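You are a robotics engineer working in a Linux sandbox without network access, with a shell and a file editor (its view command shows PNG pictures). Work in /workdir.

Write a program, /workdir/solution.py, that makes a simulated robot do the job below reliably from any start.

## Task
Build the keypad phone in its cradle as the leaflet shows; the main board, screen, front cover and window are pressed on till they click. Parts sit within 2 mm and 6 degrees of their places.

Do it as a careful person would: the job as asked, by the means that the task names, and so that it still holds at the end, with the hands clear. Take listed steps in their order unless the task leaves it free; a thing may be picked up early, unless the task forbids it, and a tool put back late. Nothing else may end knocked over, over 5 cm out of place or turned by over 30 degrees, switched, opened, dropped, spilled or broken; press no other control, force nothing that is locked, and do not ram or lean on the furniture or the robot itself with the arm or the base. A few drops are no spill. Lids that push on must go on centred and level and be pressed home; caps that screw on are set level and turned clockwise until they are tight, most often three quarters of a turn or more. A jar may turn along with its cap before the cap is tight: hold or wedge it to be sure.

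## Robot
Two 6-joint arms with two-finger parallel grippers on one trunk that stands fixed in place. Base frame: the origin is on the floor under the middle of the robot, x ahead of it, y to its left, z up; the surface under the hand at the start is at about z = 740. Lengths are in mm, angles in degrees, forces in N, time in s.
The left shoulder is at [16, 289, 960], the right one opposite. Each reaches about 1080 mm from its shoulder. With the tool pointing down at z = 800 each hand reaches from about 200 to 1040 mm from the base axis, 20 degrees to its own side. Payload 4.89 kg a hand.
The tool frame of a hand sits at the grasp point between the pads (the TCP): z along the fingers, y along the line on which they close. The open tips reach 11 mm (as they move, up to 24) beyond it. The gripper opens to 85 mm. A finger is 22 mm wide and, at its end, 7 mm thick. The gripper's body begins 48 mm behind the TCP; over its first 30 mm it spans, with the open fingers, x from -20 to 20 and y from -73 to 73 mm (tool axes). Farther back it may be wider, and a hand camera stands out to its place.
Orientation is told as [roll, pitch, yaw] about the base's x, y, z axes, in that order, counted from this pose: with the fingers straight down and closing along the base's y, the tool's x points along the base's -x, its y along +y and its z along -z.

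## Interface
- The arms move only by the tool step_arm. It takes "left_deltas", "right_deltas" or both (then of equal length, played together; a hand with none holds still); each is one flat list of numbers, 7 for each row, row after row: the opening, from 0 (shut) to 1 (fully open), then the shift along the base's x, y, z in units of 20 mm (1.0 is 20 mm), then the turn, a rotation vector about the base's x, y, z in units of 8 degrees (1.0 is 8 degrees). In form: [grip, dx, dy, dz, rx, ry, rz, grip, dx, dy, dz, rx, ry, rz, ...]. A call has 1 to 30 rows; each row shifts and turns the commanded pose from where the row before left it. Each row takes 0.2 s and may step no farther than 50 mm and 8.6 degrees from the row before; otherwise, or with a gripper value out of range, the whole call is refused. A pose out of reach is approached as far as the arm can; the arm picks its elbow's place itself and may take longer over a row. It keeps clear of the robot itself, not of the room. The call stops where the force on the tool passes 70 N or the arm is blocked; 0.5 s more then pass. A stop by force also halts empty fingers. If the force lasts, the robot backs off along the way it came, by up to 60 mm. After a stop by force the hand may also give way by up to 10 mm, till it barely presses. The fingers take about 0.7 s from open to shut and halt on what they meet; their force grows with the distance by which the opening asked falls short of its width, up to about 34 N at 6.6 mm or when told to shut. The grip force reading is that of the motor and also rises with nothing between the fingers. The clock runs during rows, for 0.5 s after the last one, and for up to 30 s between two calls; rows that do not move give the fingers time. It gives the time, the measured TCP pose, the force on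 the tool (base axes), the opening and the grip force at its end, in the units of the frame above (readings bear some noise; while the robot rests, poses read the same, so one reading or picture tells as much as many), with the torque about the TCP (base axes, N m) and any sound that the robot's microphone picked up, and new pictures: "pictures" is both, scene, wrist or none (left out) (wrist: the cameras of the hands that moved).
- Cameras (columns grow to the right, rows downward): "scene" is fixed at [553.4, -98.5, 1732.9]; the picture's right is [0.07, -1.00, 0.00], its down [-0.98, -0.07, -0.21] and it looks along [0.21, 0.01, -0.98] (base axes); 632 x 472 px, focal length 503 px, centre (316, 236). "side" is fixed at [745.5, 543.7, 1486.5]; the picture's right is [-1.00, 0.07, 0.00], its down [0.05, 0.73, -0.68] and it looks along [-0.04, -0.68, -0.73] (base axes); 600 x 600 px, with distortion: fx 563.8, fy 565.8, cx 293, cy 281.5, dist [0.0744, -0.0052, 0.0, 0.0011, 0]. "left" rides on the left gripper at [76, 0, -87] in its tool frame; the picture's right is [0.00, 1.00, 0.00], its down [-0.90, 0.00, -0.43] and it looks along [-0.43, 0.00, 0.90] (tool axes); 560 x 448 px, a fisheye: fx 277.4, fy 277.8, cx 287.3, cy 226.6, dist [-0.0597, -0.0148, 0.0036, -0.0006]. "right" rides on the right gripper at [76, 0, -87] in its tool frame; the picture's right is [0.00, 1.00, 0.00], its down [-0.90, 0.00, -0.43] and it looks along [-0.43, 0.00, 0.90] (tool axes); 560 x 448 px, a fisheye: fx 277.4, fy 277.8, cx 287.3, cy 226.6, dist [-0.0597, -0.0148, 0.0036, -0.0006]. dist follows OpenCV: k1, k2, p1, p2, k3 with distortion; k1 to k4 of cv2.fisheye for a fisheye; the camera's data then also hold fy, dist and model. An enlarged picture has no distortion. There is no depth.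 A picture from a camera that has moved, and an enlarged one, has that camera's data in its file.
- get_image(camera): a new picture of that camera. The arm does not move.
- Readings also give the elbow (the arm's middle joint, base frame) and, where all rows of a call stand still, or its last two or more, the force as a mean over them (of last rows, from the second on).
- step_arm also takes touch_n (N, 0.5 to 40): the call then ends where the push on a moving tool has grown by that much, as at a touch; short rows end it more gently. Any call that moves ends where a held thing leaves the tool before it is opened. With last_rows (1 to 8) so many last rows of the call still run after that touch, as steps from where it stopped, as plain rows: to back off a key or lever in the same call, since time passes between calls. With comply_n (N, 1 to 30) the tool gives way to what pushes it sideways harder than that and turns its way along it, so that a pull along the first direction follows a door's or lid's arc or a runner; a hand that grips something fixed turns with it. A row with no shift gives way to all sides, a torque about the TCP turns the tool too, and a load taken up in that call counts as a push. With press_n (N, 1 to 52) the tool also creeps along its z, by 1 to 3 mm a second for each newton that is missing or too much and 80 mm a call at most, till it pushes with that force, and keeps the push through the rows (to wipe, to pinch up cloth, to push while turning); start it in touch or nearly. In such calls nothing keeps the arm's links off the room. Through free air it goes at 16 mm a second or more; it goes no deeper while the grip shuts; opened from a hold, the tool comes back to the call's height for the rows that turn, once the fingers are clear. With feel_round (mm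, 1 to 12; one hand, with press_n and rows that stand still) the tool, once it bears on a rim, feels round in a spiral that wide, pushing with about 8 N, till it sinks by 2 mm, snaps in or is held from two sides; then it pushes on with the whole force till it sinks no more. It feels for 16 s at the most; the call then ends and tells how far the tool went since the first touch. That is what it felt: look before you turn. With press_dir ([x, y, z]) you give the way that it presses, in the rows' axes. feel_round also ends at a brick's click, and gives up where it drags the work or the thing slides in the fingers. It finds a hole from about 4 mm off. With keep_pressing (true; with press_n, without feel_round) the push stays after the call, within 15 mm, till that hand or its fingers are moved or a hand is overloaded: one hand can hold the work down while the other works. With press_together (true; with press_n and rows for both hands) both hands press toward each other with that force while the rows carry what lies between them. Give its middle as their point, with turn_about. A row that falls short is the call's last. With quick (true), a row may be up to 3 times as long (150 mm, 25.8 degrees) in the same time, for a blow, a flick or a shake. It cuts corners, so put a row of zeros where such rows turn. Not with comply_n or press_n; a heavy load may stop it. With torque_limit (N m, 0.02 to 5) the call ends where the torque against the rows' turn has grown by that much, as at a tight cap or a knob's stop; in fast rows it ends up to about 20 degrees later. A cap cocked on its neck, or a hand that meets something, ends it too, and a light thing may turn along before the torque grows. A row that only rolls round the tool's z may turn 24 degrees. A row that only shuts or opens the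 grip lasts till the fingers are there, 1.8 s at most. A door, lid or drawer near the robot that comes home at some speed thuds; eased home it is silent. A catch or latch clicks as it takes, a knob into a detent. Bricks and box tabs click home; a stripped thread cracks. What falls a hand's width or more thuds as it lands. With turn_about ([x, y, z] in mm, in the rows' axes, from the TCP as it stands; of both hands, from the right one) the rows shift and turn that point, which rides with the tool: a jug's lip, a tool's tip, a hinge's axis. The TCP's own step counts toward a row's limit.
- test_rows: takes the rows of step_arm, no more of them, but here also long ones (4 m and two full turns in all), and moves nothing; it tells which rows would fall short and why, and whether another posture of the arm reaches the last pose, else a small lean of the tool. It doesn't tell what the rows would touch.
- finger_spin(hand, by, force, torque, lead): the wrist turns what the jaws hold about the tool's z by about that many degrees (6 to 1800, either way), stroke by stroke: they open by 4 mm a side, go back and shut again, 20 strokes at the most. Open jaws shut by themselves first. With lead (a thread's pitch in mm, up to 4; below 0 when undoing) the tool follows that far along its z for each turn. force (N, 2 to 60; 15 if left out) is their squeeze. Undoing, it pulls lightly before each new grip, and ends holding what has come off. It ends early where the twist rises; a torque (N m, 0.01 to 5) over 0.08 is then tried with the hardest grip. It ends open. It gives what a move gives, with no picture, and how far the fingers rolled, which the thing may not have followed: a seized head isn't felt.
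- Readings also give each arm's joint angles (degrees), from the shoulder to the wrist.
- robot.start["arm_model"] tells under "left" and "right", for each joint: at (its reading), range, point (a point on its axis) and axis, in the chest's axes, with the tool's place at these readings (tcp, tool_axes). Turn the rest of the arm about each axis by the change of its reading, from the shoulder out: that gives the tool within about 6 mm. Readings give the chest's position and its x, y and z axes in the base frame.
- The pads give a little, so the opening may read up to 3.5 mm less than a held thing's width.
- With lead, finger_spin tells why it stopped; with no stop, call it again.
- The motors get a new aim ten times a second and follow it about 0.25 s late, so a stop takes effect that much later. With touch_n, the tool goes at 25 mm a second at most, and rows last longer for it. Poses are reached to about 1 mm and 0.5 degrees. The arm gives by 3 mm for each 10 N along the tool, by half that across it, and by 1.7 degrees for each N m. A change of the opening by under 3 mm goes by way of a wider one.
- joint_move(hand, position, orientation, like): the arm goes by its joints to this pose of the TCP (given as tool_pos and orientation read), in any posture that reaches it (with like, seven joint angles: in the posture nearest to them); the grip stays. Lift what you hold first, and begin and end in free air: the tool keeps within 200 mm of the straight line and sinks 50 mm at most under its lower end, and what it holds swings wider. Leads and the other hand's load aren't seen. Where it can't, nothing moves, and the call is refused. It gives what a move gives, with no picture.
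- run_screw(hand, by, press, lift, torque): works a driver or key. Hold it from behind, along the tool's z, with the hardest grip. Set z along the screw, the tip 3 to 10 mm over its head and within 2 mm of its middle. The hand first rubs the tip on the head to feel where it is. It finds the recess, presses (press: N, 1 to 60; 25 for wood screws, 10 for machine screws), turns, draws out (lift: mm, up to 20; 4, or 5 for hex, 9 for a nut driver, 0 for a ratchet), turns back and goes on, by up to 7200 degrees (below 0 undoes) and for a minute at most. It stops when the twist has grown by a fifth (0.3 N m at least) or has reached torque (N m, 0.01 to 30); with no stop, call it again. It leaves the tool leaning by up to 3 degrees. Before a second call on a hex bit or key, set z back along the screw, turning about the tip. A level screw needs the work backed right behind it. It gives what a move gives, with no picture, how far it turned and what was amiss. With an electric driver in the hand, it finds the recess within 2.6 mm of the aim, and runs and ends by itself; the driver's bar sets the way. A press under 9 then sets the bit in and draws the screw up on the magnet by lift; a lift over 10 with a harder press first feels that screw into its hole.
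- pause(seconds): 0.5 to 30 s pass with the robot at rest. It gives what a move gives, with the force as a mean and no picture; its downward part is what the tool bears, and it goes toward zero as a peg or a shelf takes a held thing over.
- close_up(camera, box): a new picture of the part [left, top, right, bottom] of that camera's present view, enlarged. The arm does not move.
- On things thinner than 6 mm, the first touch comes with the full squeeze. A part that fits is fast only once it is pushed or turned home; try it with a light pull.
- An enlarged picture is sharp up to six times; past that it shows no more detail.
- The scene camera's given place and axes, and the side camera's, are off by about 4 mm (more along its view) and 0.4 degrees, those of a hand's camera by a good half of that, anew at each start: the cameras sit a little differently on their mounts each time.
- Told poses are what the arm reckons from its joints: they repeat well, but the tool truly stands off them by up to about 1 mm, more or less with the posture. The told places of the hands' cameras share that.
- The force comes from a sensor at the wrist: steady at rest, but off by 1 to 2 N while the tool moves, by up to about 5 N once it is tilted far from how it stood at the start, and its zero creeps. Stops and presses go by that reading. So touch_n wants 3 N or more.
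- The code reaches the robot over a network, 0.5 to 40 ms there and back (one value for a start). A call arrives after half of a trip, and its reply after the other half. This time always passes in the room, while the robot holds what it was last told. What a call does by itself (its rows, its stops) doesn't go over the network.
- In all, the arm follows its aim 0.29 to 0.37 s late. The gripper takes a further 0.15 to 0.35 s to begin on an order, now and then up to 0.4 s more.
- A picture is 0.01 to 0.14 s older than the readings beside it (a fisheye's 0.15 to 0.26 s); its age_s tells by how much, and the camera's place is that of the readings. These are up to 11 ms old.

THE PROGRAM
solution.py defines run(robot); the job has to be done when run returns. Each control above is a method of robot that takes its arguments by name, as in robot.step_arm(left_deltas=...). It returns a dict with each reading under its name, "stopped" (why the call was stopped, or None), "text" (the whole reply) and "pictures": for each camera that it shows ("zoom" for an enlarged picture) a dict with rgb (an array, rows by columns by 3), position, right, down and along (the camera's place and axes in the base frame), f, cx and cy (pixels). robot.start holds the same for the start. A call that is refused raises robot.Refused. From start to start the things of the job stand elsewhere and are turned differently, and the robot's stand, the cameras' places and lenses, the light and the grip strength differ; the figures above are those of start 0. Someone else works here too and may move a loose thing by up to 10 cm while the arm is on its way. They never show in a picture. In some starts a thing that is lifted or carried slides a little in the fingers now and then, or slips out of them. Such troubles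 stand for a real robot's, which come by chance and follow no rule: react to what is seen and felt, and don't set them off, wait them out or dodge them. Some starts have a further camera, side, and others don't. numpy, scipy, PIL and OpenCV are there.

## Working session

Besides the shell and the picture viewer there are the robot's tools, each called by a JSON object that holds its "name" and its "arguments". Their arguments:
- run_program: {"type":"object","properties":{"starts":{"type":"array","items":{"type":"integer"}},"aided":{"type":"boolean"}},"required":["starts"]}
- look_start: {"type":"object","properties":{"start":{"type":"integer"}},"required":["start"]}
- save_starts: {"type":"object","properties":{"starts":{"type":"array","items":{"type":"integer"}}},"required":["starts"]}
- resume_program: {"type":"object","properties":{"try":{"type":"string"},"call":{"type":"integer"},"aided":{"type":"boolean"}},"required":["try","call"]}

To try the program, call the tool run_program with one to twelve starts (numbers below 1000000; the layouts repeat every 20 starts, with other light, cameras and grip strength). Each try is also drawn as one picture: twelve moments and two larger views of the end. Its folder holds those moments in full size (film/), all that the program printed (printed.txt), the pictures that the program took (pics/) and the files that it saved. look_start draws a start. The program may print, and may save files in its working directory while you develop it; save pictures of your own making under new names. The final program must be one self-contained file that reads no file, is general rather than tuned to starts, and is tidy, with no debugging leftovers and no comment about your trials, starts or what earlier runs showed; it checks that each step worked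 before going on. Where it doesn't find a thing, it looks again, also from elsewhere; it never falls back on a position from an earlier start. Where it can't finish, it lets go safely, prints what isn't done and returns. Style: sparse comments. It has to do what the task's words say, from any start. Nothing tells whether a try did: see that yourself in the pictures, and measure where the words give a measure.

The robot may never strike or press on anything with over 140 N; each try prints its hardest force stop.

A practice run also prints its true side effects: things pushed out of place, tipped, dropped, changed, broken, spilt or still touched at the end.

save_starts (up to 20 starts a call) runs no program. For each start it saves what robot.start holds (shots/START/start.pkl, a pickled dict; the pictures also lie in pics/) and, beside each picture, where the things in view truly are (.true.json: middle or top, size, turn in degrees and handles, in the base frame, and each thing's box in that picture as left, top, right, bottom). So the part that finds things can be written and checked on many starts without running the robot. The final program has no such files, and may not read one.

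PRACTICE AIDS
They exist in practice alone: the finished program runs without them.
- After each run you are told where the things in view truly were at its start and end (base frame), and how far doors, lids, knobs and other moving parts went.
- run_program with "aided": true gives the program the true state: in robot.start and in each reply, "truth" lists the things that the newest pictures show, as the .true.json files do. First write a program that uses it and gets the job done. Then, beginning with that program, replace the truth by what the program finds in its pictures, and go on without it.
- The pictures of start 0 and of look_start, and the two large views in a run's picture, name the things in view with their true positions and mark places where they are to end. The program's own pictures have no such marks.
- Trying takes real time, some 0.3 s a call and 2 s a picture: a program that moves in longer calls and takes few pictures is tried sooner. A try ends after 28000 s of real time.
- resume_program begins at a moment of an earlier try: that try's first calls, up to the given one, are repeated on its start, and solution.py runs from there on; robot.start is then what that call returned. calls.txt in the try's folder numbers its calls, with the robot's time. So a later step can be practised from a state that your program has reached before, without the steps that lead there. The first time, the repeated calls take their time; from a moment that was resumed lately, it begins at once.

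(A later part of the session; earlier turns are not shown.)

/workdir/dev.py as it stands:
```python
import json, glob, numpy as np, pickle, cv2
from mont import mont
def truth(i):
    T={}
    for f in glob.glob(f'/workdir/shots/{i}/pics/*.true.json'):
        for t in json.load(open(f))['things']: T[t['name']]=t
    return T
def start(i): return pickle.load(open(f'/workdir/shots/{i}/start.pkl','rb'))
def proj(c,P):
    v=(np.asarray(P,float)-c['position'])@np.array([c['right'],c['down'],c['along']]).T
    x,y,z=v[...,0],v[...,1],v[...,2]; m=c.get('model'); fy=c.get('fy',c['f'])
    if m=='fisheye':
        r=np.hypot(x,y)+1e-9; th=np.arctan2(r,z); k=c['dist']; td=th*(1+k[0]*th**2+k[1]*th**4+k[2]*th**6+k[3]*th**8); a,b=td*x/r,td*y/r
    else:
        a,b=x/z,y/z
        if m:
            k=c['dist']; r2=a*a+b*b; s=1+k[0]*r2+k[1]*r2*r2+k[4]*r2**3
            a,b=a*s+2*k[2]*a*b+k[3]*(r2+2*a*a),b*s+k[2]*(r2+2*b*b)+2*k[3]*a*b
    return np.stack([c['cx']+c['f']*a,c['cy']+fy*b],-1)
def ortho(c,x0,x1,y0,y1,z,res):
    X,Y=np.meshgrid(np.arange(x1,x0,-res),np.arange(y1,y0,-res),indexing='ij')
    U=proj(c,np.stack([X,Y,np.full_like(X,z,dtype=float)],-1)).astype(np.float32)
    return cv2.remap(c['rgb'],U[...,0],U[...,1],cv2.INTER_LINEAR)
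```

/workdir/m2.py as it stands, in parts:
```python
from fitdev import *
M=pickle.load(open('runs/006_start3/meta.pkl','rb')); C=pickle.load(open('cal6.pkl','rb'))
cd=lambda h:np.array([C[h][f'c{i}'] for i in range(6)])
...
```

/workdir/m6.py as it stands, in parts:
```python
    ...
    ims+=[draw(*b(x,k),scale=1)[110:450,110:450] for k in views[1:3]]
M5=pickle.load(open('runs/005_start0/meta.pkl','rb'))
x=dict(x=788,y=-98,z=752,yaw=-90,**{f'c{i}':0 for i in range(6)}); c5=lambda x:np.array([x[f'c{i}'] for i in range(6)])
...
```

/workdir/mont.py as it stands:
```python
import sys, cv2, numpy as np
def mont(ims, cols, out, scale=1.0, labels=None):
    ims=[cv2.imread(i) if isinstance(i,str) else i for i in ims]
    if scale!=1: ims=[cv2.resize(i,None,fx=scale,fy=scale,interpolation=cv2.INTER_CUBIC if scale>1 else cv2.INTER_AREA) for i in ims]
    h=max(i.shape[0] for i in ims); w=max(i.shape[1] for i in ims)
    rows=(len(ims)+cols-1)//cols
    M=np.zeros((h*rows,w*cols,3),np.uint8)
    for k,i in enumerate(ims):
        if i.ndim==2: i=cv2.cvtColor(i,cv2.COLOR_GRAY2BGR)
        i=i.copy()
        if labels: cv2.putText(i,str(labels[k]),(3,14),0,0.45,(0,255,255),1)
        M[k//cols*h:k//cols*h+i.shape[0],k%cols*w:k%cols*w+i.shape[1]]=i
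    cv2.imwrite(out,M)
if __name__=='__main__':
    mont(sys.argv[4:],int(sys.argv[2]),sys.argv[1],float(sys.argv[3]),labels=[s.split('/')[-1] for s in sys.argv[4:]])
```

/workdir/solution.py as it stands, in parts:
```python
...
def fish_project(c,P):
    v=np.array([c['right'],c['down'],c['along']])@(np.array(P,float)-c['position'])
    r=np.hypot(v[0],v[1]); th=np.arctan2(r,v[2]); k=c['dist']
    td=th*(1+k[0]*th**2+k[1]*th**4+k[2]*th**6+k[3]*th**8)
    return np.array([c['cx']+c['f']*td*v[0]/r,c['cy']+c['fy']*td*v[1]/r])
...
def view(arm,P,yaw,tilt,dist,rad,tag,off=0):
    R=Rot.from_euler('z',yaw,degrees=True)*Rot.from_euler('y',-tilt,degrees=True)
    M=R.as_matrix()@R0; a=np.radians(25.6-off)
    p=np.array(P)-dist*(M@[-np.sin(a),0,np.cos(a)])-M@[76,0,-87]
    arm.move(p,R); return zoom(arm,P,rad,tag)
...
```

View /workdir/v/a.png

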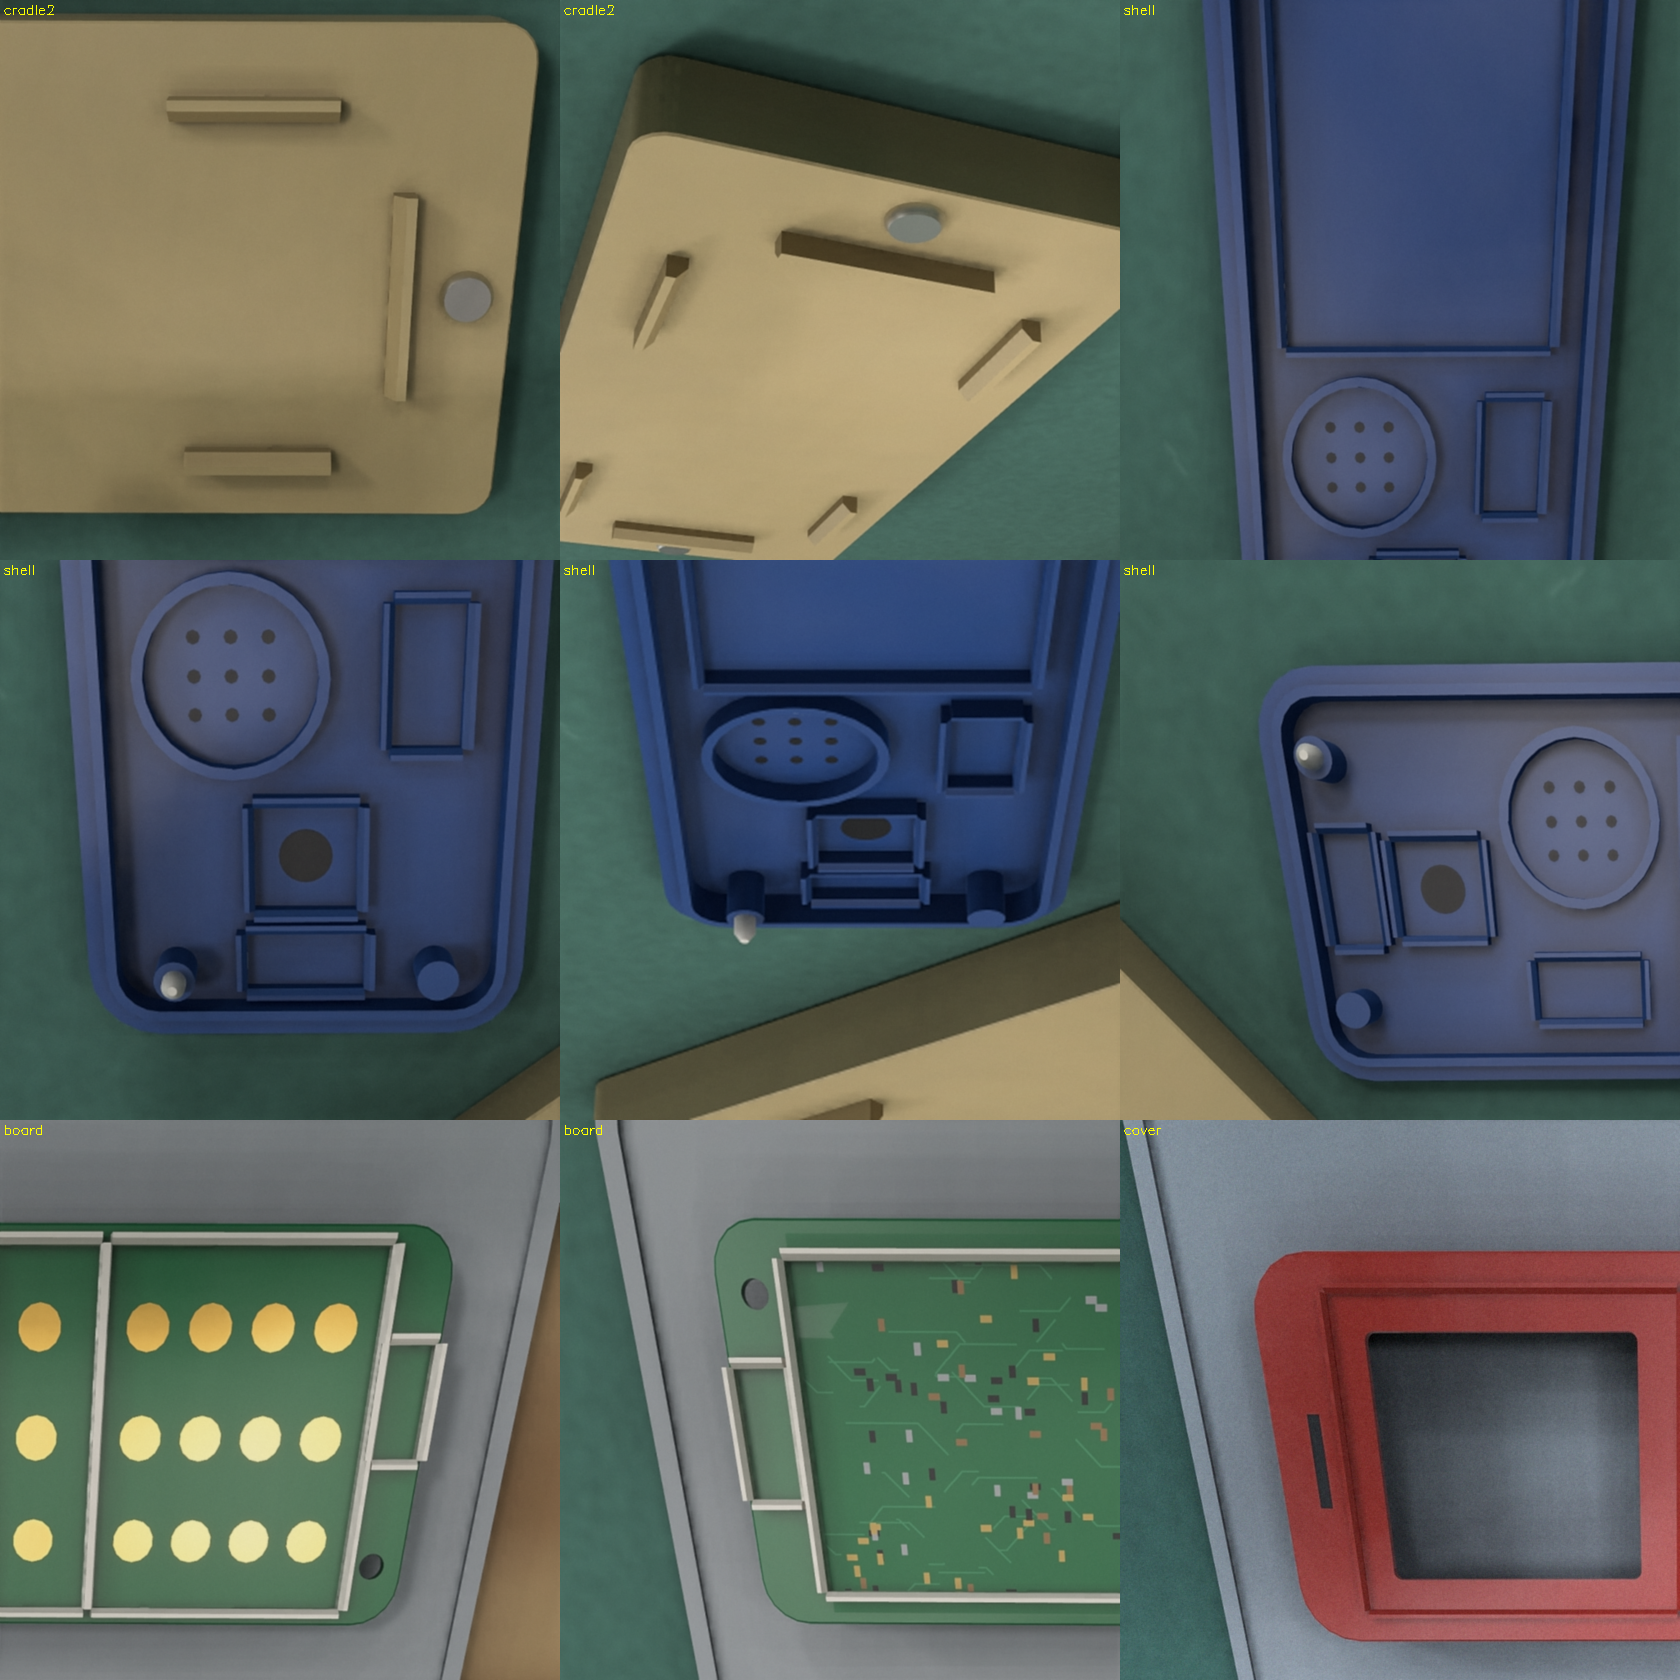

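```bash
cd /workdir; mkdir -p parts; cat > parts/a_geom.py <<'E'
"""Builds the keypad phone in its cradle, guided by the hand cameras and by touch."""
from dataclasses import dataclass

import cv2
import numpy as np
from scipy.spatial.transform import Rotation
import pickle, time  #DEV

TABLE = 740.0
CAMERA = np.array([-76.0, 0.0, 87.0])  # in the hand frame: z up, y along the closing line


# ---------------------------------------------------------------- geometry

def frame(x=0.0, y=0.0, z=0.0, yaw=0.0, pitch=0.0, roll=0.0):
    pose = np.eye(4)
    pose[:3, :3] = Rotation.from_euler('xyz', [roll, pitch, yaw], degrees=True).as_matrix()
    pose[:3, 3] = x, y, z
    return pose


def apply(pose, points):
    return np.asarray(points, float) @ pose[:3, :3].T + pose[:3, 3]


def between(a, b):
    return np.linalg.inv(a) @ b


def yaw_of(pose):
    return np.degrees(np.arctan2(pose[1, 0], pose[0, 0]))


def tilt_of(pose):
    return np.degrees(np.arccos(min(1.0, pose[2, 2])))


def level(pose):
    return frame(*pose[:3, 3], yaw_of(pose))


def raised(pose, height):
    return frame(z=height) @ pose


def wrap(angle, period=360.0):
    return (angle + period / 2) % period - period / 2


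def tip_length(width):
    """How far the fingertips reach below the TCP at this opening."""
    return np.sqrt(57.2 ** 2 - (width / 2 - 5.5) ** 2) - 32.95


# An edge point is x, y, z, its outward normal, facing and contrast. Facing 1 counts only where
# the normal points to the camera, -1 where it points away. Contrast 1 is brighter inside.

def rect(x, y, z, length, width, radius=0.0, facing=0, contrast=0, sides='xXyY', step=None):
    step = step or np.clip(np.sqrt(length * width) / 9, 1.0, 4.0)
    points = []
    for side in sides:
        nx, ny = {'x': (-1, 0), 'X': (1, 0), 'y': (0, -1), 'Y': (0, 1)}[side]
        half = (width if nx else length) / 2 - max(radius, 0.4)
        count = max(1, round(2 * half / step))
        for t in ((np.arange(count) + 0.5) / count * 2 - 1) * half:
            points.append([nx * length / 2 + abs(ny) * t, ny * width / 2 + abs(nx) * t, nx, ny])
    count = int(radius * 1.6 / step) if len(sides) == 4 else 0
    for angle in (np.arange(4 * count) + 0.5) * np.pi / 2 / max(count, 1):
        c, s = np.cos(angle), np.sin(angle)
        points.append([np.sign(c) * (length / 2 - radius) + radius * c,
                       np.sign(s) * (width / 2 - radius) + radius * s, c, s])
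    return np.array([[x + u, y + v, z, nx, ny, facing, contrast] for u, v, nx, ny in points])


def disc(x, y, z, radius, count, facing=0, contrast=0):
    angles = np.arange(count) * 2 * np.pi / count
    return np.array([[x + radius * c, y + radius * s, z, c, s, facing, contrast]
                     for c, s in zip(np.cos(angles), np.sin(angles))])


def block(length, width, height, radius):
    return [rect(0, 0, height, length, width, radius), rect(0, 0, 0, length, width, radius, facing=1)]


E
cat > parts/c_vision.py <<'E'
# ---------------------------------------------------------------- vision

class View:
    """An enlarged picture of a hand camera, placed by the hand's pose and the camera's mount."""

    def __init__(self, picture, hand, width, mount):
        self.image = cv2.GaussianBlur(picture['rgb'].astype(np.float32), (0, 0), 0.8)
        self.focal = picture['f']
        self.centre = np.array([picture['cx'], picture['cy']])
        self.hand = hand
        u, _, v = np.linalg.svd([picture['right'], picture['down'], picture['along']])
        self.axes_in_hand = u @ v @ hand[:3, :3]
        self.set_mount(mount)
        slope = np.linalg.norm(self.image[::3, 1:] - self.image[::3, :-1], axis=2)
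        self.noise = max(0.5, float(np.median(slope)))
        tip, gap = tip_length(width), width / 2
        self.boxes = [(hand, (-12, gap - 0.1, -tip - 0.5), (12, gap + 11, 12)),
                      (hand, (-12, -gap - 11, -tip - 0.5), (12, 0.1 - gap, 12)),
                      (hand, (-20, -75, 12), (20, 75, 90))]

    def set_mount(self, mount):
        self.eye = apply(self.hand, CAMERA + mount[:3])
        self.axes = self.axes_in_hand @ (self.hand @ frame(0, 0, 0, *mount[3:]))[:3, :3].T

    def project(self, points):
        v = (points - self.eye) @ self.axes.T
        return self.centre + self.focal * v[..., :2] / np.maximum(v[..., 2:], 1.0)

    def pixel_size(self, point):
        return np.linalg.norm(point - self.eye) / self.focal

    def sample(self, pixels, image=None):
        pixels = pixels.astype(np.float32)
        return cv2.remap(self.image if image is None else image, pixels[..., 0], pixels[..., 1],
                         cv2.INTER_LINEAR, borderMode=cv2.BORDER_REPLICATE)

    def shows(self, points, boxes=(), margin=3):
        """Which points lie in the picture, with neither the fingers nor these boxes before them."""
        pixels = self.project(points)
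        free = ((pixels > margin) & (pixels < np.array(self.image.shape[1::-1]) - margin)).all(1)
        for pose, low, high in (*self.boxes, *boxes):
            inverse = np.linalg.inv(pose)
            eye = apply(inverse, self.eye)
            ray = apply(inverse, points) - eye + 1e-9
            a, b = (low - eye) / ray, (high - eye) / ray
            enter, leave = np.minimum(a, b).max(1), np.maximum(a, b).min(1)
            free &= (enter > leave) | (enter > 1) | (leave < 0)
        return free


def facing_edges(view, edges, pose):
    points = apply(pose, edges[:, :3])
    normals = edges[:, 3:5] @ pose[:3, :2].T
    sight = view.eye - points
    towards = (normals * sight).sum(1) / np.linalg.norm(sight, axis=1)
    keep = (edges[:, 5] == 0) | (edges[:, 5] * towards > np.where(edges[:, 5] > 0, 0.08, 0.0))
    return edges[keep], points[keep], normals[keep]


def match_edges(view, edges, pose, reach, boxes=()):
    """For each visible model point, the nearest strong edge across it within reach (mm)."""
    edges, points, normals = facing_edges(view, edges, pose)
    size = view.pixel_size(pose[:3, 3])
    span = max(2.0, reach / size)
    keep = view.shows(points, boxes, span + 4)
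    if not keep.any():
        return np.zeros((0, 3)), np.zeros((0, 2)), np.zeros((0, 2)), np.zeros(0)
    edges, points, normals = edges[keep], points[keep], normals[keep]
    pixels = view.project(points)
    along = view.project(points + 0.1 * np.cross(pose[:3, 2], normals)) - pixels
    along /= np.linalg.norm(along, axis=1)[:, None]
    across = np.c_[-along[:, 1], along[:, 0]]
    steps = np.arange(-np.ceil(span) - 1, np.ceil(span) + 1.1, 0.5)
    line = pixels[:, None] + steps[None, :, None] * across[:, None]
    profile = sum(view.sample(line + k * along[:, None]) for k in (-1.5, 0, 1.5)) / 3
    change = profile[:, 2:] - profile[:, :-2]
    slope = np.linalg.norm(change, axis=2)
    slope[edges[:, 6:7] * change.sum(2) > 0] = 0
    before, here, after, steps = slope[:, :-2], slope[:, 1:-1], slope[:, 2:], steps[2:-2]
    merit = np.sqrt(here) * np.exp(-1.4 * (steps / span) ** 2)
    merit *= (here > before) & (here >= after) & (here > 1.0 + 1.5 * view.noise)
    at = np.arange(len(points)), merit.argmax(1)
    bend = np.minimum(before[at] - 2 * here[at] + after[at], -1e-6)
    offset = steps[at[1]] + 0.25 * np.clip((before[at] - after[at]) / bend, -1, 1)
    found = merit[at] > 0
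    misses = np.where(found, offset * size, np.inf)
    return edges[found, :3], (pixels + offset[:, None] * across)[found], across[found] * size, misses


def edge_errors(view, match, pose):
    model, pixels, across, _ = match
    return ((view.project(apply(pose, model)) - pixels) * across).sum(1)


def improve(errors, x, sigma, scale):
    """Robust Gauss-Newton steps on errors(x), with a prior about zero of spread sigma."""
    for _ in range(3):
        r = errors(x)
        jacobian = np.stack([(errors(x + 1e-3 * e) - r) / 1e-3 for e in np.eye(len(x))], 1)
        weighted = jacobian.T / (1 + (r / scale) ** 2) / 0.25 ** 2
        x = x - np.linalg.solve(weighted @ jacobian + np.diag(sigma ** -2.0), weighted @ r + x / sigma ** 2)
    return x


def reaches(first, size):
    last = max(0.3, 2 * size)
    return [*np.geomspace(max(first, last), last, 4), last]


def fit(view, edges, guess, sigma, reach=1.5, boxes=()):
    """The pose at which the edges lie on the picture's, and the share of them that do."""
    size = view.pixel_size(guess[:3, 3])
    x, sigma = np.zeros(6), np.array(sigma, float)
    for r in reaches(reach, size):
        match = match_edges(view, edges, guess @ frame(*x), r, boxes)
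        x = improve(lambda x: edge_errors(view, match, guess @ frame(*x)), x, sigma, r / 4)
    pose = guess @ frame(*x)
    return pose, agreement(view, edges, pose, boxes)


def agreement(view, edges, pose, boxes=()):
    size = view.pixel_size(pose[:3, 3])
    misses = match_edges(view, edges, pose, max(0.4, 2 * size), boxes)[3]
    return np.sum(np.abs(misses) < max(0.2, size)) / max(len(misses), 15)


def search(view, edges, middle, radius, yaws, cell, count=4):
    """Level poses within radius of middle (a pose's origin) at which the edges match best."""
    top = middle[2] + np.median(edges[:, 2])
    border = int(np.linalg.norm(edges[:, :2], axis=1).max() / cell + 8 / cell + 2)
    inner = 2 * int(radius / cell) + 1
    axis = (np.arange(inner + 2 * border) - inner // 2 - border) * cell
    grid = np.stack(np.broadcast_arrays(middle[0] + axis[None], middle[1] + axis[:, None], top), -1)
    blur = 0.4 * cell / view.pixel_size(middle)
    flat = view.sample(view.project(grid), cv2.GaussianBlur(view.image, (0, 0), max(blur, 0.3)))
    slopes = cv2.Sobel(flat, -1, 1, 0) / 8 + 1j * cv2.Sobel(flat, -1, 0, 1) / 8
    energy = (np.abs(slopes) ** 2).sum(2) + (3.0 + 2 * view.noise) ** 2
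    unsigned = (slopes ** 2).sum(2) / energy
    signed = slopes.sum(2) / np.sqrt(3 * energy)
    signed *= np.abs(unsigned) / (np.abs(signed) + 0.1)
    turns = np.exp(-2j * np.pi * np.arange(24) / 24)
    maps = [[cv2.GaussianBlur(field.real.astype(np.float32), (0, 0), 0.7) for field in fields]
            for fields in ((unsigned * t ** 2 for t in turns), (-signed * t for t in turns))]
    best, best_yaw = np.full((inner, inner), -1, np.float32), np.zeros((inner, inner))
    for yaw in yaws:
        seen, points, normals = facing_edges(view, edges, frame(*middle, yaw))
        points = view.eye + (points - view.eye) * (top - view.eye[2]) / (points[:, 2:] - view.eye[2])
        cells = np.clip(np.round((points - middle)[:, :2] / cell).astype(int) + border, 0, 2 * border)
        bins = np.round(np.arctan2(normals[:, 1], normals[:, 0]) * 12 / np.pi + 12 * (seen[:, 6] < 0))
        score = np.zeros_like(best)
        for (u, v), k, contrast in zip(cells, bins.astype(int) % 24, seen[:, 6]):
            score += maps[int(contrast != 0)][k][v:v + inner, u:u + inner]
        score /= len(cells)
        best_yaw[score > best] = yaw
        best = np.maximum(best, score)
    poses = []
    for _ in range(count):
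        v, u = np.unravel_index(best.argmax(), best.shape)
        if best[v, u] > 0.15:
            poses.append(frame(*grid[v + border, u + border, :2], middle[2], best_yaw[v, u]))
            poses[-1].flags.writeable = True; SCORES.append(float(best[v, u]))  #DEV
        cv2.circle(best, (int(u), int(v)), 5, -1, -1)
    return poses


SCORES = []  #DEV
E
cat > parts/b_parts.py <<'E'
# ---------------------------------------------------------------- the parts

@dataclass(eq=False)
class Part:
    """Measures are in the part's frame: x to the phone's top end, z up from its underside."""
    name: str
    size: tuple
    outline: list         # edges that show from afar
    detail: list          # edges that show from close by
    colours: list         # x, y, z and colour of patches that tell it from other things
    host: object = None   # the part that it sits on, at seat
    seat: tuple = (0, 0, 0)
    grip: tuple = (0, 0)  # width between the fingers, height of their tips
    turn: float = 0       # 0: the fingers close along y, 90: along x
    period: float = 360   # it looks the same after this turn
    feel: tuple = None    # a flat spot at which to feel its height
    presses: tuple = ()   # where it is pressed on: x, y, z, opening and turn of the fingers

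    def __post_init__(self):
        self.edges = np.concatenate(self.outline + self.detail)
        self.outline = np.concatenate(self.outline)
        self.radius = np.hypot(*self.size[:2]) / 2
        self.small = self.radius < 15
        self.feel = self.feel or (0, 0, self.size[2])

    def box(self, pose, margin=0.6):
        x, y, z = self.size
        return pose, (-x / 2 - margin, -y / 2 - margin, 0), (x / 2 + margin, y / 2 + margin, z)


THIRDS = (-1, 0, 1)

CRADLE = Part(
    'cradle', (156.5, 76.2, 0), [rect(0, 0, 0, 156.5, 76.2, 5.3)],
    [disc(x, 0, 1.5, 3.4, 10) for x in (-71.3, 71.3)],
    [(x, y, 0, 'tan') for x in (-66, 0, 66) for y in (-31, 31)], period=180)
SHELL = Part(
    'back shell', (118, 50, 5.7),
    [rect(0, 0, 4.2, 118, 50, 8.1), disc(38.6, 0, 1.5, 3, 14, contrast=-1), disc(19.1, -8, 3.9, 9.3, 20)],
    [rect(0, 0, 5.7, 111.34, 43.34, 4.8), rect(0, 0, 5.7, 113.7, 45.7, 5.95), disc(19.1, -8, 3.9, 10.5, 20),
     *[disc(19.1 + 4 * i, 4 * j - 8, 1.5, 0.75, 4, contrast=-1) for i in THIRDS for j in THIRDS],
     *[disc(51.75 * i, 15 * i, 7.1, 2.33, 10) for i in (-1, 1)]],
    [(-35, 0, 1.5, 'blue'), (-10, 0, 1.5, 'blue'), (38, 13, 1.5, 'blue'), (38, -13, 1.5, 'blue')],
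    CRADLE, grip=(50, 1.3), feel=(-12, 0, 1.5))
BATTERY = Part(
    'battery', (53, 34, 5),
    [*block(53, 34, 5, 1), rect(23.04, 0, 5, 6, 32.5, contrast=-1, sides='x', step=2)],
    [rect(-3.26, 0, 5, 36.6, 22.8, 1, contrast=1)],
    [(0, 14.5, 5, 'yellow'), (0, -14.5, 5, 'yellow'), (23, 11, 5, 'black'), (23, -11, 5, 'black')],
    SHELL, (-21.5, 0, 1.5), (34, 3.2))
MOTOR = Part(
    'vibration motor', (14, 7, 4.76), [*block(14, 7, 4.76, 1.1), rect(0, 0, 4.76, 9.13, 4.16)], [],
    [(5.8, 0, 4.76, 'red'), (-5.8, 0, 4.76, 'red'), (0, 0, 4.76, 'grey')],
    SHELL, (19, 13, 1.5), (7, 3.1), period=180)
SPEAKER = Part(
    'loudspeaker', (18.1, 18.1, 4.7),
    [disc(0, 0, 2.86, 9.05, 28), disc(0, 0, 0, 9.05, 28, facing=1), disc(0, 0, 4.7, 5.65, 24, contrast=1)], [],
    [(7.6, 0, 2.9, 'black'), (-7.6, 0, 2.9, 'black'), (0, 7.6, 2.9, 'black'), (0, -7.6, 2.9, 'black'),
     (0, 0, 4.7, 'grey')],
    SHELL, (19.1, -8, 1.5), (11.3, 3.15), period=1)
TORCH = Part(
    'torch lamp', (6.1, 13, 4.7), [*block(6.1, 13, 4.7, 1), disc(0, 0, 4.7, 2.09, 12)], [],
    [(0, 0, 4.7, 'yellow'), (0, 4.5, 4.7, 'grey'), (0, -4.5, 4.7, 'grey')],
    SHELL, (50.8, 0, 1.5), (6.1, 3.1), turn=90, period=180)
LENS = Part(
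    'camera', (11, 11, 5), [*block(11, 11, 5, 0.66), rect(0, 0, 5, 7.48, 7.48)], [],
    [(2, 2, 5, 'yellow'), (-2, -2, 5, 'yellow'), (2, -2, 5, 'yellow'), (-2, 2, 5, 'yellow')],
    SHELL, (38.6, 0, 1.5), (11, 3.4), period=90)
BOARD = Part(
    'main board', (112, 45, 2.9),
    [rect(0, 0, 1.2, 112, 45, 5.7),
     *[disc(x, 12.04 * j, 1.2, 2.52, 6, contrast=1) for x in (-43.14, -35.62, -28.1, -20.58, -7.53) for j in THIRDS]],
    [disc(51.77 * i, -15 * i, 1.2, 1.57, 8) for i in (-1, 1)],
    [(52, 11, 1.2, 'green'), (-31.9, 6, 1.2, 'green'), (-31.9, -6, 1.2, 'green'), (-28.1, 0, 1.2, 'yellow')],
    SHELL, (0, 0, 7.1), (45, -1.0), feel=(18, 0, 1.2), presses=[(12, 0, 1.2, 0, 0)])
SCREEN = Part(
    'screen', (46, 36, 3.2),
    [*block(46, 36, 3.2, 0.6), rect(2.49, 0, 3.2, 37.47, 32.36), rect(-20.31, 0, 3.2, 5.29, 22.3, step=2)], [],
    [(-20.3, 6, 3.2, 'orange'), (-20.3, -6, 3.2, 'orange')],
    BOARD, (24.2, 0, 1.2), (36, 1.8), presses=[(0, 0, 3.2, 0, 0)])
MIC = Part(
    'microphone', (5.08, 12, 3), [*block(5.08, 12, 3, 1.6), disc(0, 0, 3, 1.54, 12, contrast=-1)], [],
    [(0, 3.8, 3, 'orange'), (0, -3.8, 3, 'orange')],
    BOARD, (-52.3, -4, 1.2), (12, 1.6), period=180)
EARPIECE = Part(
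    'earpiece', (5.67, 14.1, 2.75), [*block(5.67, 14.1, 2.75, 1.6), rect(0, 0, 2.75, 2.97, 10.2, contrast=1)], [],
    [(0, 6.1, 2.75, 'black'), (0, -6.1, 2.75, 'black'), (0, 0, 2.75, 'grey')],
    BOARD, (52.1, 0, 1.2), (14.1, 1.4), period=180)
CALL_KEYS = Part(
    'call keypad', (13, 40, 5.56),
    [*block(13, 40, 2.7, 1.6), disc(0, 0, 5.56, 3.03, 14, contrast=-1),
     *[rect(0, 12.6 * j, 5.56, 10.15, 10.93 if j else 13.14, 3, step=1.7) for j in THIRDS]], [],
    [(0, 12.6, 5.56, 'green'), (0, -12.6, 5.56, 'red'), (0, 0, 5.56, 'black')],
    BOARD, (-7.7, 0, 1.2), (36.1, 3.1))
NUMBER_KEYS = Part(
    'number keypad', (31.7, 39.9, 5.45),
    [*block(31.7, 39.9, 2.65, 1.6),
     *[rect(0.62 + 7.33 * (i - 1.5), 12 * j, 5.45, 6.96, 11.62, 1.5, contrast=1, step=3)
       for i in range(4) for j in THIRDS]], [],
    [(x, y, 5.45, 'grey') for x in (-10, 11) for y in (-15.5, 15.5)],
    BOARD, (-32, 0, 1.2), (35.6, 3.0))
COVER = Part(
    'front cover', (118, 50, 9.2),
    [rect(0, 0, 9.2, 118, 50, 8.1), rect(-24.33, 0, 9.2, 44.6, 37, 1), rect(25.93, 0, 9.2, 37, 31.9, 1),
     rect(53.04, 0, 9.2, 1.7, 12.2, contrast=-1, step=1.5)],
    [rect(0, 0, 0, 118, 50, 8.1, facing=1)],
    [(-53, 10, 9.2, 'red'), (-53, -10, 9.2, 'red'), (53, 14, 9.2, 'red'), (53, -14, 9.2, 'red')],
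    BOARD, (0, 0, -2.9), (50, 3.5), feel=(-24, 21.7, 9.2), presses=[(0, 0, 9.9, 38, 0)])
WINDOW = Part(
    'window', (46, 40, 1.5),
    [rect(0, 0, 1.5, 46, 40, contrast=-1), rect(0, 0, 1.5, 38.56, 32.44, contrast=1)], [],
    [(21.1, 0, 1.5, 'black'), (-21.1, 0, 1.5, 'black'), (0, 18.1, 1.5, 'black'), (0, -18.1, 1.5, 'black')],
    COVER, (25.8, 0, 9.2), (40, 0.0), period=180, presses=[(0, 0, 1.5, 0, 0)])

ORDER = [SHELL, BATTERY, MOTOR, SPEAKER, TORCH, LENS, BOARD, SCREEN, MIC, EARPIECE, CALL_KEYS, NUMBER_KEYS,
         COVER, WINDOW]


E
cat > build.py <<'E'
"""build.py [dev|final] [main file]: joins parts/*.py into src.py and solution.py"""
import sys,glob,re
mode=sys.argv[1] if len(sys.argv)>1 else 'dev'
files=sorted(glob.glob('/workdir/parts/*.py'))
s=''.join(open(f).read() for f in files)
open('/workdir/src.py','w').write(s)
for extra in sys.argv[2:]: s+='\n\n'+open(extra).read()
if mode=='final':
    s=re.sub(r'#DEV\{.*?#DEV\}\n','',s,flags=re.S)
    s=''.join(l for l in s.splitlines(True) if '#DEV' not in l)
    s=re.sub(r'\n{4,}','\n\n\n',s).rstrip()+'\n'
if mode!='src': open('/workdir/solution.py','w').write(s)
E
python3 build.py src; cat > off.py <<'E'
import importlib,pickle,sys,time
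import numpy as np,cv2
import src
from src import *
from mont import mont
np.set_printoptions(suppress=True,linewidth=200,precision=2)
def hand_of(m): return frame(*m['tp'],m['to'][2],m['to'][1],m['to'][0])
def view_of(m,mount=np.zeros(6)): return View(m,hand_of(m),m['w'],mount)
def draw(view,items,scale=1.,boxes=()):
    im=cv2.resize(np.clip(view.image,0,255).astype(np.uint8)[:,:,::-1],None,fx=scale,fy=scale,interpolation=cv2.INTER_CUBIC)
    for edges,pose in items:
        e,P,N=facing_edges(view,edges,pose); ok=view.shows(P,boxes)
        for u in view.project(P[ok]): cv2.circle(im,tuple(int(v) for v in np.round(((u+.5)*scale-.5)*16)),14,(255,0,255),-1,cv2.LINE_AA,4)
    return im
def six(T):
    e=Rotation.from_matrix(T[:3,:3]).as_euler('xyz',degrees=True); return np.r_[T[:3,3],e[::-1]]
E
cat > t1.py <<'E'
from off import *
for run,sets,c in (('006_start3',dict(left=range(0,10),right=range(85,91)),(693,11)),('005_start0',dict(left=range(0,9),right=range(82,89)),(788,-98))):
  M=pickle.load(open(f'runs/{run}/meta.pkl','rb'))
  for h,I in sets.items():
    for opt in (0,.5,1):
        V=[]
        off=np.mean([np.array(M[i]['position'])-apply(hand_of(M[i]),CAMERA) for i in I],0)
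        for i in I:
            m=dict(M[i]); d=np.array(m['position'])-apply(hand_of(m),CAMERA)-off; m['tp']=m['tp']+opt*d; V.append(view_of(m))
        P=[]
        for v in V:
            g=search(v,CRADLE.outline,np.array([*c,752.]),15,np.arange(-96,-83,2),1.)[0]
            p,q=fit(v,CRADLE.edges,g,(5,5,5,3,1,1),3); P.append(p)
        x=np.zeros(10); g=level(P[0])
        ms=[match_edges(v,CRADLE.edges,p,.4) for v,p in zip(V,P)]
        def errors(x):
            out=[]
            for v,m in zip(V,ms): v.set_mount(x[4:]); out.append(edge_errors(v,m,g@frame(*x[:4])))
            return np.concatenate(out)
        for s in (3,1,.3): x=improve(errors,x,np.array([9,9,9,9,3,3,.01,.4,.4,.4]),s)
        errors(x); T=g@frame(*x[:4]); D=np.array([six(between(T,fit(v,CRADLE.edges,T,(5,5,5,3,1,1))[0])) for v in V])
        print(run,h,opt,six(T)[:4],x[4:],'sd',D.std(0))
E
python3 t1.py
```

```text
006_start3 left 0 [690.4    9.95 753.26 -89.93] [ 1.16 -1.44  0.   -0.01 -0.19 -0.08] sd [0.19 0.14 0.19 0.06 0.13 0.09]
006_start3 left 0.5 [690.37   9.96 753.23 -89.9 ] [ 0.98 -1.32  0.    0.02 -0.21 -0.11] sd [0.17 0.11 0.18 0.06 0.12 0.09]
006_start3 left 1 [690.33   9.96 753.19 -89.88] [ 0.83 -1.21 -0.    0.05 -0.23 -0.14] sd [0.16 0.1  0.19 0.06 0.11 0.1 ]
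006_start3 right 0 [690.12   9.53 750.96 -89.48] [ 1.35 -1.92 -0.    0.49  0.31 -0.1 ] sd [0.11 0.13 0.3  0.06 0.22 0.15]
006_start3 right 0.5 [690.03   9.55 751.02 -89.5 ] [ 0.88 -1.94 -0.    0.47  0.22 -0.08] sd [0.11 0.06 0.29 0.06 0.18 0.13]
006_start3 right 1 [689.95   9.55 751.06 -89.52] [ 0.44 -1.97  0.    0.44  0.14 -0.07] sd [0.11 0.02 0.28 0.06 0.13 0.13]
005_start0 left 0 [790.26 -89.55 748.17 -89.83] [-4.83  0.01  0.    0.36  0.   -0.01] sd [0.21 0.19 0.26 0.05 0.1  0.12]
005_start0 left 0.5 [790.17 -89.47 748.12 -89.79] [-4.93  0.04 -0.    0.4   0.01 -0.01] sd [0.2  0.15 0.25 0.05 0.1  0.11]
005_start0 left 1 [790.06 -89.37 748.11 -89.73] [-5.04  0.1  -0.    0.44  0.03 -0.01] sd [0.21 0.16 0.28 0.05 0.11 0.12]
005_start0 right 0 [790.54 -89.59 754.02 -90.62] [ 0.55  3.34 -0.   -0.34 -0.08  0.02] sd [0.17 0.22 0.37 0.06 0.05 0.07]
005_start0 right 0.5 [790.45 -89.59 753.97 -90.21] [ 0.58  3.95 -0.    0.07 -0.02 -0.19] sd [0.22 0.14 0.3  0.06 0.12 0.18]
005_start0 right 1 [790.36 -89.59 753.93 -89.9 ] [ 0.61  4.48 -0.    0.36  0.03 -0.36] sd [0.27 0.08 0.25 0.06 0.21 0.29]
```

```bash
cd /workdir; python3 -c "
from dev import *
s=start(0); print(s['arm_model']['left'])"
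cat > parts/d_arm.py <<'E'
# ---------------------------------------------------------------- the arms

class Trouble(Exception):
    """A step did not work; it may be tried again."""


CRUISE = 806.0  # TCP height at which fingers and load clear all that lies on the bench
NUDGE = 0.7     # a last turn by this much takes the arm through its dead band


def numbers(pose):
    roll, pitch, yaw = Rotation.from_matrix(pose[:3, :3]).as_euler('xyz', degrees=True)
    return np.array([*pose[:3, 3], yaw, pitch, roll])


class Arm:
    def __init__(self, robot, name):
        self.robot, self.name = robot, name
        self.side = 1 if name == 'left' else -1
        self.shoulder = np.array([60.0, 420.0 * self.side])
        self.lens = robot.start['pictures'][name]
        self.mount = np.zeros(6)
        self.calibrated = False
        self.parked = False
        self.read(robot.start)
        self.aim = self.measured.copy()
        self.opening = 85.0

    def read(self, reply):
        self.reply = reply
        self.measured = np.r_[reply[self.name + '_tool_pos'], reply[self.name + '_orientation'][::-1]]
        self.width = reply[self.name + '_grip_width']
        self.force = np.array(reply[self.name + '_force'])

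    @property
    def pose(self):
        return frame(*self.aim)

    @property
    def tip_height(self):
        return self.aim[2] - tip_length(self.width)

    def spare_reach(self, point):
        span = 100 + np.sqrt(817.0 ** 2 - (point[2] - 718) ** 2)
        return np.hypot(span, 127) - np.linalg.norm(point[:2] - self.shoulder)

    def within_reach(self, pose, margin=15):
        pose = pose.copy()
        inward = self.shoulder - pose[:2, 3]
        pose[:2, 3] += inward / np.linalg.norm(inward) * max(0, margin - self.spare_reach(pose[:3, 3]))
        return pose

    def play(self, aims, **options):
        """Runs one row for each aim; returns why it stopped, if it did."""
        self.parked = False
        for first in range(0, len(aims), 30):
            rows = []
            for aim in aims[first:first + 30]:
                turn = Rotation.from_matrix(frame(*aim)[:3, :3] @ self.pose[:3, :3].T).as_rotvec(degrees=True)
                rows += [np.clip((self.opening + 0.4) / 85, 0, 1), *(aim - self.aim)[:3] / 20, *turn / 8]
                self.aim = aim.copy()
            self.read(self.robot.step_arm(**{self.name + '_deltas': [float(v) for v in rows]}, **options))
            trace(self, len(rows) // 7, options)  #DEV
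            if self.reply['stopped']:
                return self.reply['stopped']
        return None

    def move(self, *poses, step=45.0, **options):
        """Goes through these poses and comes to rest exactly at the last."""
        goals = [numbers(pose) for pose in poses]
        last = goals[-1].copy()
        goals[-1][3] -= NUDGE
        aims = [self.aim]
        for goal in goals:
            leg = goal - aims[-1]
            count = int(max(np.linalg.norm(leg[:3]) / step, np.abs(leg[3:]).sum() / 8.3)) + 1
            aims += list(np.linspace(aims[-1], goal, count + 1)[1:])
        stop = self.play(aims[1:] + [last, last], **options)
        miss = self.measured - self.aim
        if not stop and np.abs(miss).max() > 1.2:
            stop = self.play([last] * 3)
            miss = self.measured - self.aim
        if stop or np.abs(miss).max() > 2.0:
            self.aim = self.measured.copy()
            raise Trouble(f'the {self.name} arm did not get there ({stop or "it fell short"})')
        self.aim += 0.4 * miss

    def travel(self, pose, opening=None):
        here, there = self.pose, pose
        self.move(raised(here, max(0, CRUISE - here[2, 3])), raised(there, max(0, CRUISE - there[2, 3])), there)

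    def lower(self, depth, force=3.0, step=1.0):
        """Goes down by depth at most; tells whether it met something."""
        count = int(depth / step) + 1
        aims = np.linspace(self.aim, self.aim - [0, 0, depth, 0, 0, 0], count + 1)[1:]
        stop = self.play([*aims, aims[-1]], touch_n=force)
        if stop:
            self.aim[2] = self.measured[2]
        return bool(stop)

    def set_opening(self, opening):
        self.opening = opening
        self.play([self.aim] * 2)

    def look(self, points):
        """An enlarged picture that takes in these points."""
        down = np.array([0.9025, 0, 0.4306])
        v = apply(np.linalg.inv(self.pose), points) - CAMERA - self.mount[:3]
        v = v @ np.array([(0, 1, 0), down, np.cross(down, (0, 1, 0)) * -1]).T
        off_axis = np.linalg.norm(v[:, :2], axis=1) + 1e-9
        angle = np.arctan2(off_axis, v[:, 2])
        bent = angle * np.polyval([*self.lens['dist'][::-1], 1], angle ** 2)
        pixels = self.lens['f'] * v[:, :2] * (bent / off_axis)[:, None] + (self.lens['cx'], self.lens['cy'])
        limits = np.array(self.lens['rgb'].shape[1::-1])
        half = np.clip(np.ptp(pixels, axis=0).max() / 2 + 4, 45, limits.min() / 2)
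        middle = np.clip((pixels.min(0) + pixels.max(0)) / 2, half, limits - half)
        box = [int(v) for v in (*(middle - half), *(middle + half))]
        picture = self.robot.close_up(camera=self.name, box=box)['pictures']['zoom']
        keep(picture, self, box)  #DEV
        return View(picture, self.pose, self.width, self.mount)


def around(point, radius):
    return point + radius * disc(0, 0, 0, 1, 12)[:, :3]


#DEV{
SHOTS = []
TAG = ['']


def keep(picture, arm, box):
    m = {k: v for k, v in picture.items() if k != 'rgb'}
    m.update(png=cv2.imencode('.png', picture['rgb'])[1], hand=arm.pose, w=arm.width, mount=arm.mount.copy(), arm=arm.name, tag=TAG[0], box=box)
    SHOTS.append(m)
    print(f'    [picture {len(SHOTS) - 1} {TAG[0]} box {box}]')


def trace(arm, rows, options):
    r = arm.reply
    extra = {k: v for k, v in r.items() if k not in ('text', 'pictures', 'stopped', 't') and not k.startswith(('left_', 'right_', 'chest', 'truth'))}
    print(f'      {arm.name[0]} t={r["t"]:.1f} n={rows} aim', np.round(arm.aim, 1), 'err', np.round(arm.measured - arm.aim, 1), 'F', arm.force, f'o={arm.opening:.1f} w={arm.width} g={r[arm.name + "_grasp_force"]}', options or '', (r['stopped'] or '')[:150], extra or '')


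def dump():
    pickle.dump(SHOTS, open('shots.pkl', 'wb'))


np.set_printoptions(suppress=True, linewidth=250, precision=2)
#DEV}
E
cat > x_collect.py <<'E'
def run(robot):
    L,R=Arm(robot,'left'),Arm(robot,'right')
    T={t['name']:t for t in robot.start['truth']}
    try:
        R.move(frame(430,-470,980,-90))
        for arm in (L,R):
            for y in (110,330)[::arm.side]:
                y*=arm.side
                arm.move(frame(690,y+36*arm.side,1000,90*arm.side))
                for x in (580,800):
                    TAG[0]=f'tile {x} {y}'; arm.look(around(np.array([x,y,750.]),190))
            if arm is L:
                c=(np.array(T['slim battery']['centre'])+T['main board']['centre'])/2
                L.move(frame(c[0]-20,c[1]+60,900,90)); TAG[0]=f'fine {c[0]} {c[1]}'; L.look(around(c,85))
                L.move(frame(430,470,980,90))
    finally: dump()
E
python3 build.py dev x_collect.py; python3 -c "import solution"
```

```text
{'at': [18.49, 11.14, 0.0, 94.41, 105.55, 90.0, 18.49], 'range': [[-170.0, 170.0], [-95.0, 112.0], [0.0, 0.0], [2.0, 164.0], [-66.0, 273.0], [-170.0, 170.0], [-175.0, 175.0]], 'point': [[60.0, 420.0, 0.0], [16.2, 289.1, 0.0], [16.2, 289.1, 0.0], [135.7, 387.3, 417.0], [493.8, 267.6, 311.9], [453.6, 147.1, 311.9], [548.4, 115.4, 211.9]], 'axis': [[0.0, 0.0, -1.0], [0.3171, 0.9484, 0.0], [0.0, 0.0, 0.0], [0.3171, 0.9484, 0.0], [-0.3171, -0.9484, 0.0], [0.9484, -0.3171, -0.0001], [0.0001, 0.0, 1.0]], 'slides': [False, False, False, False, False, False, False], 'tcp': [548.4, 115.4, 69.9], 'tool_axes': [[-1.0, 0.0, 0.0001], [0.0, 1.0, 0.0], [-0.0001, 0.0, -1.0]]}
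```

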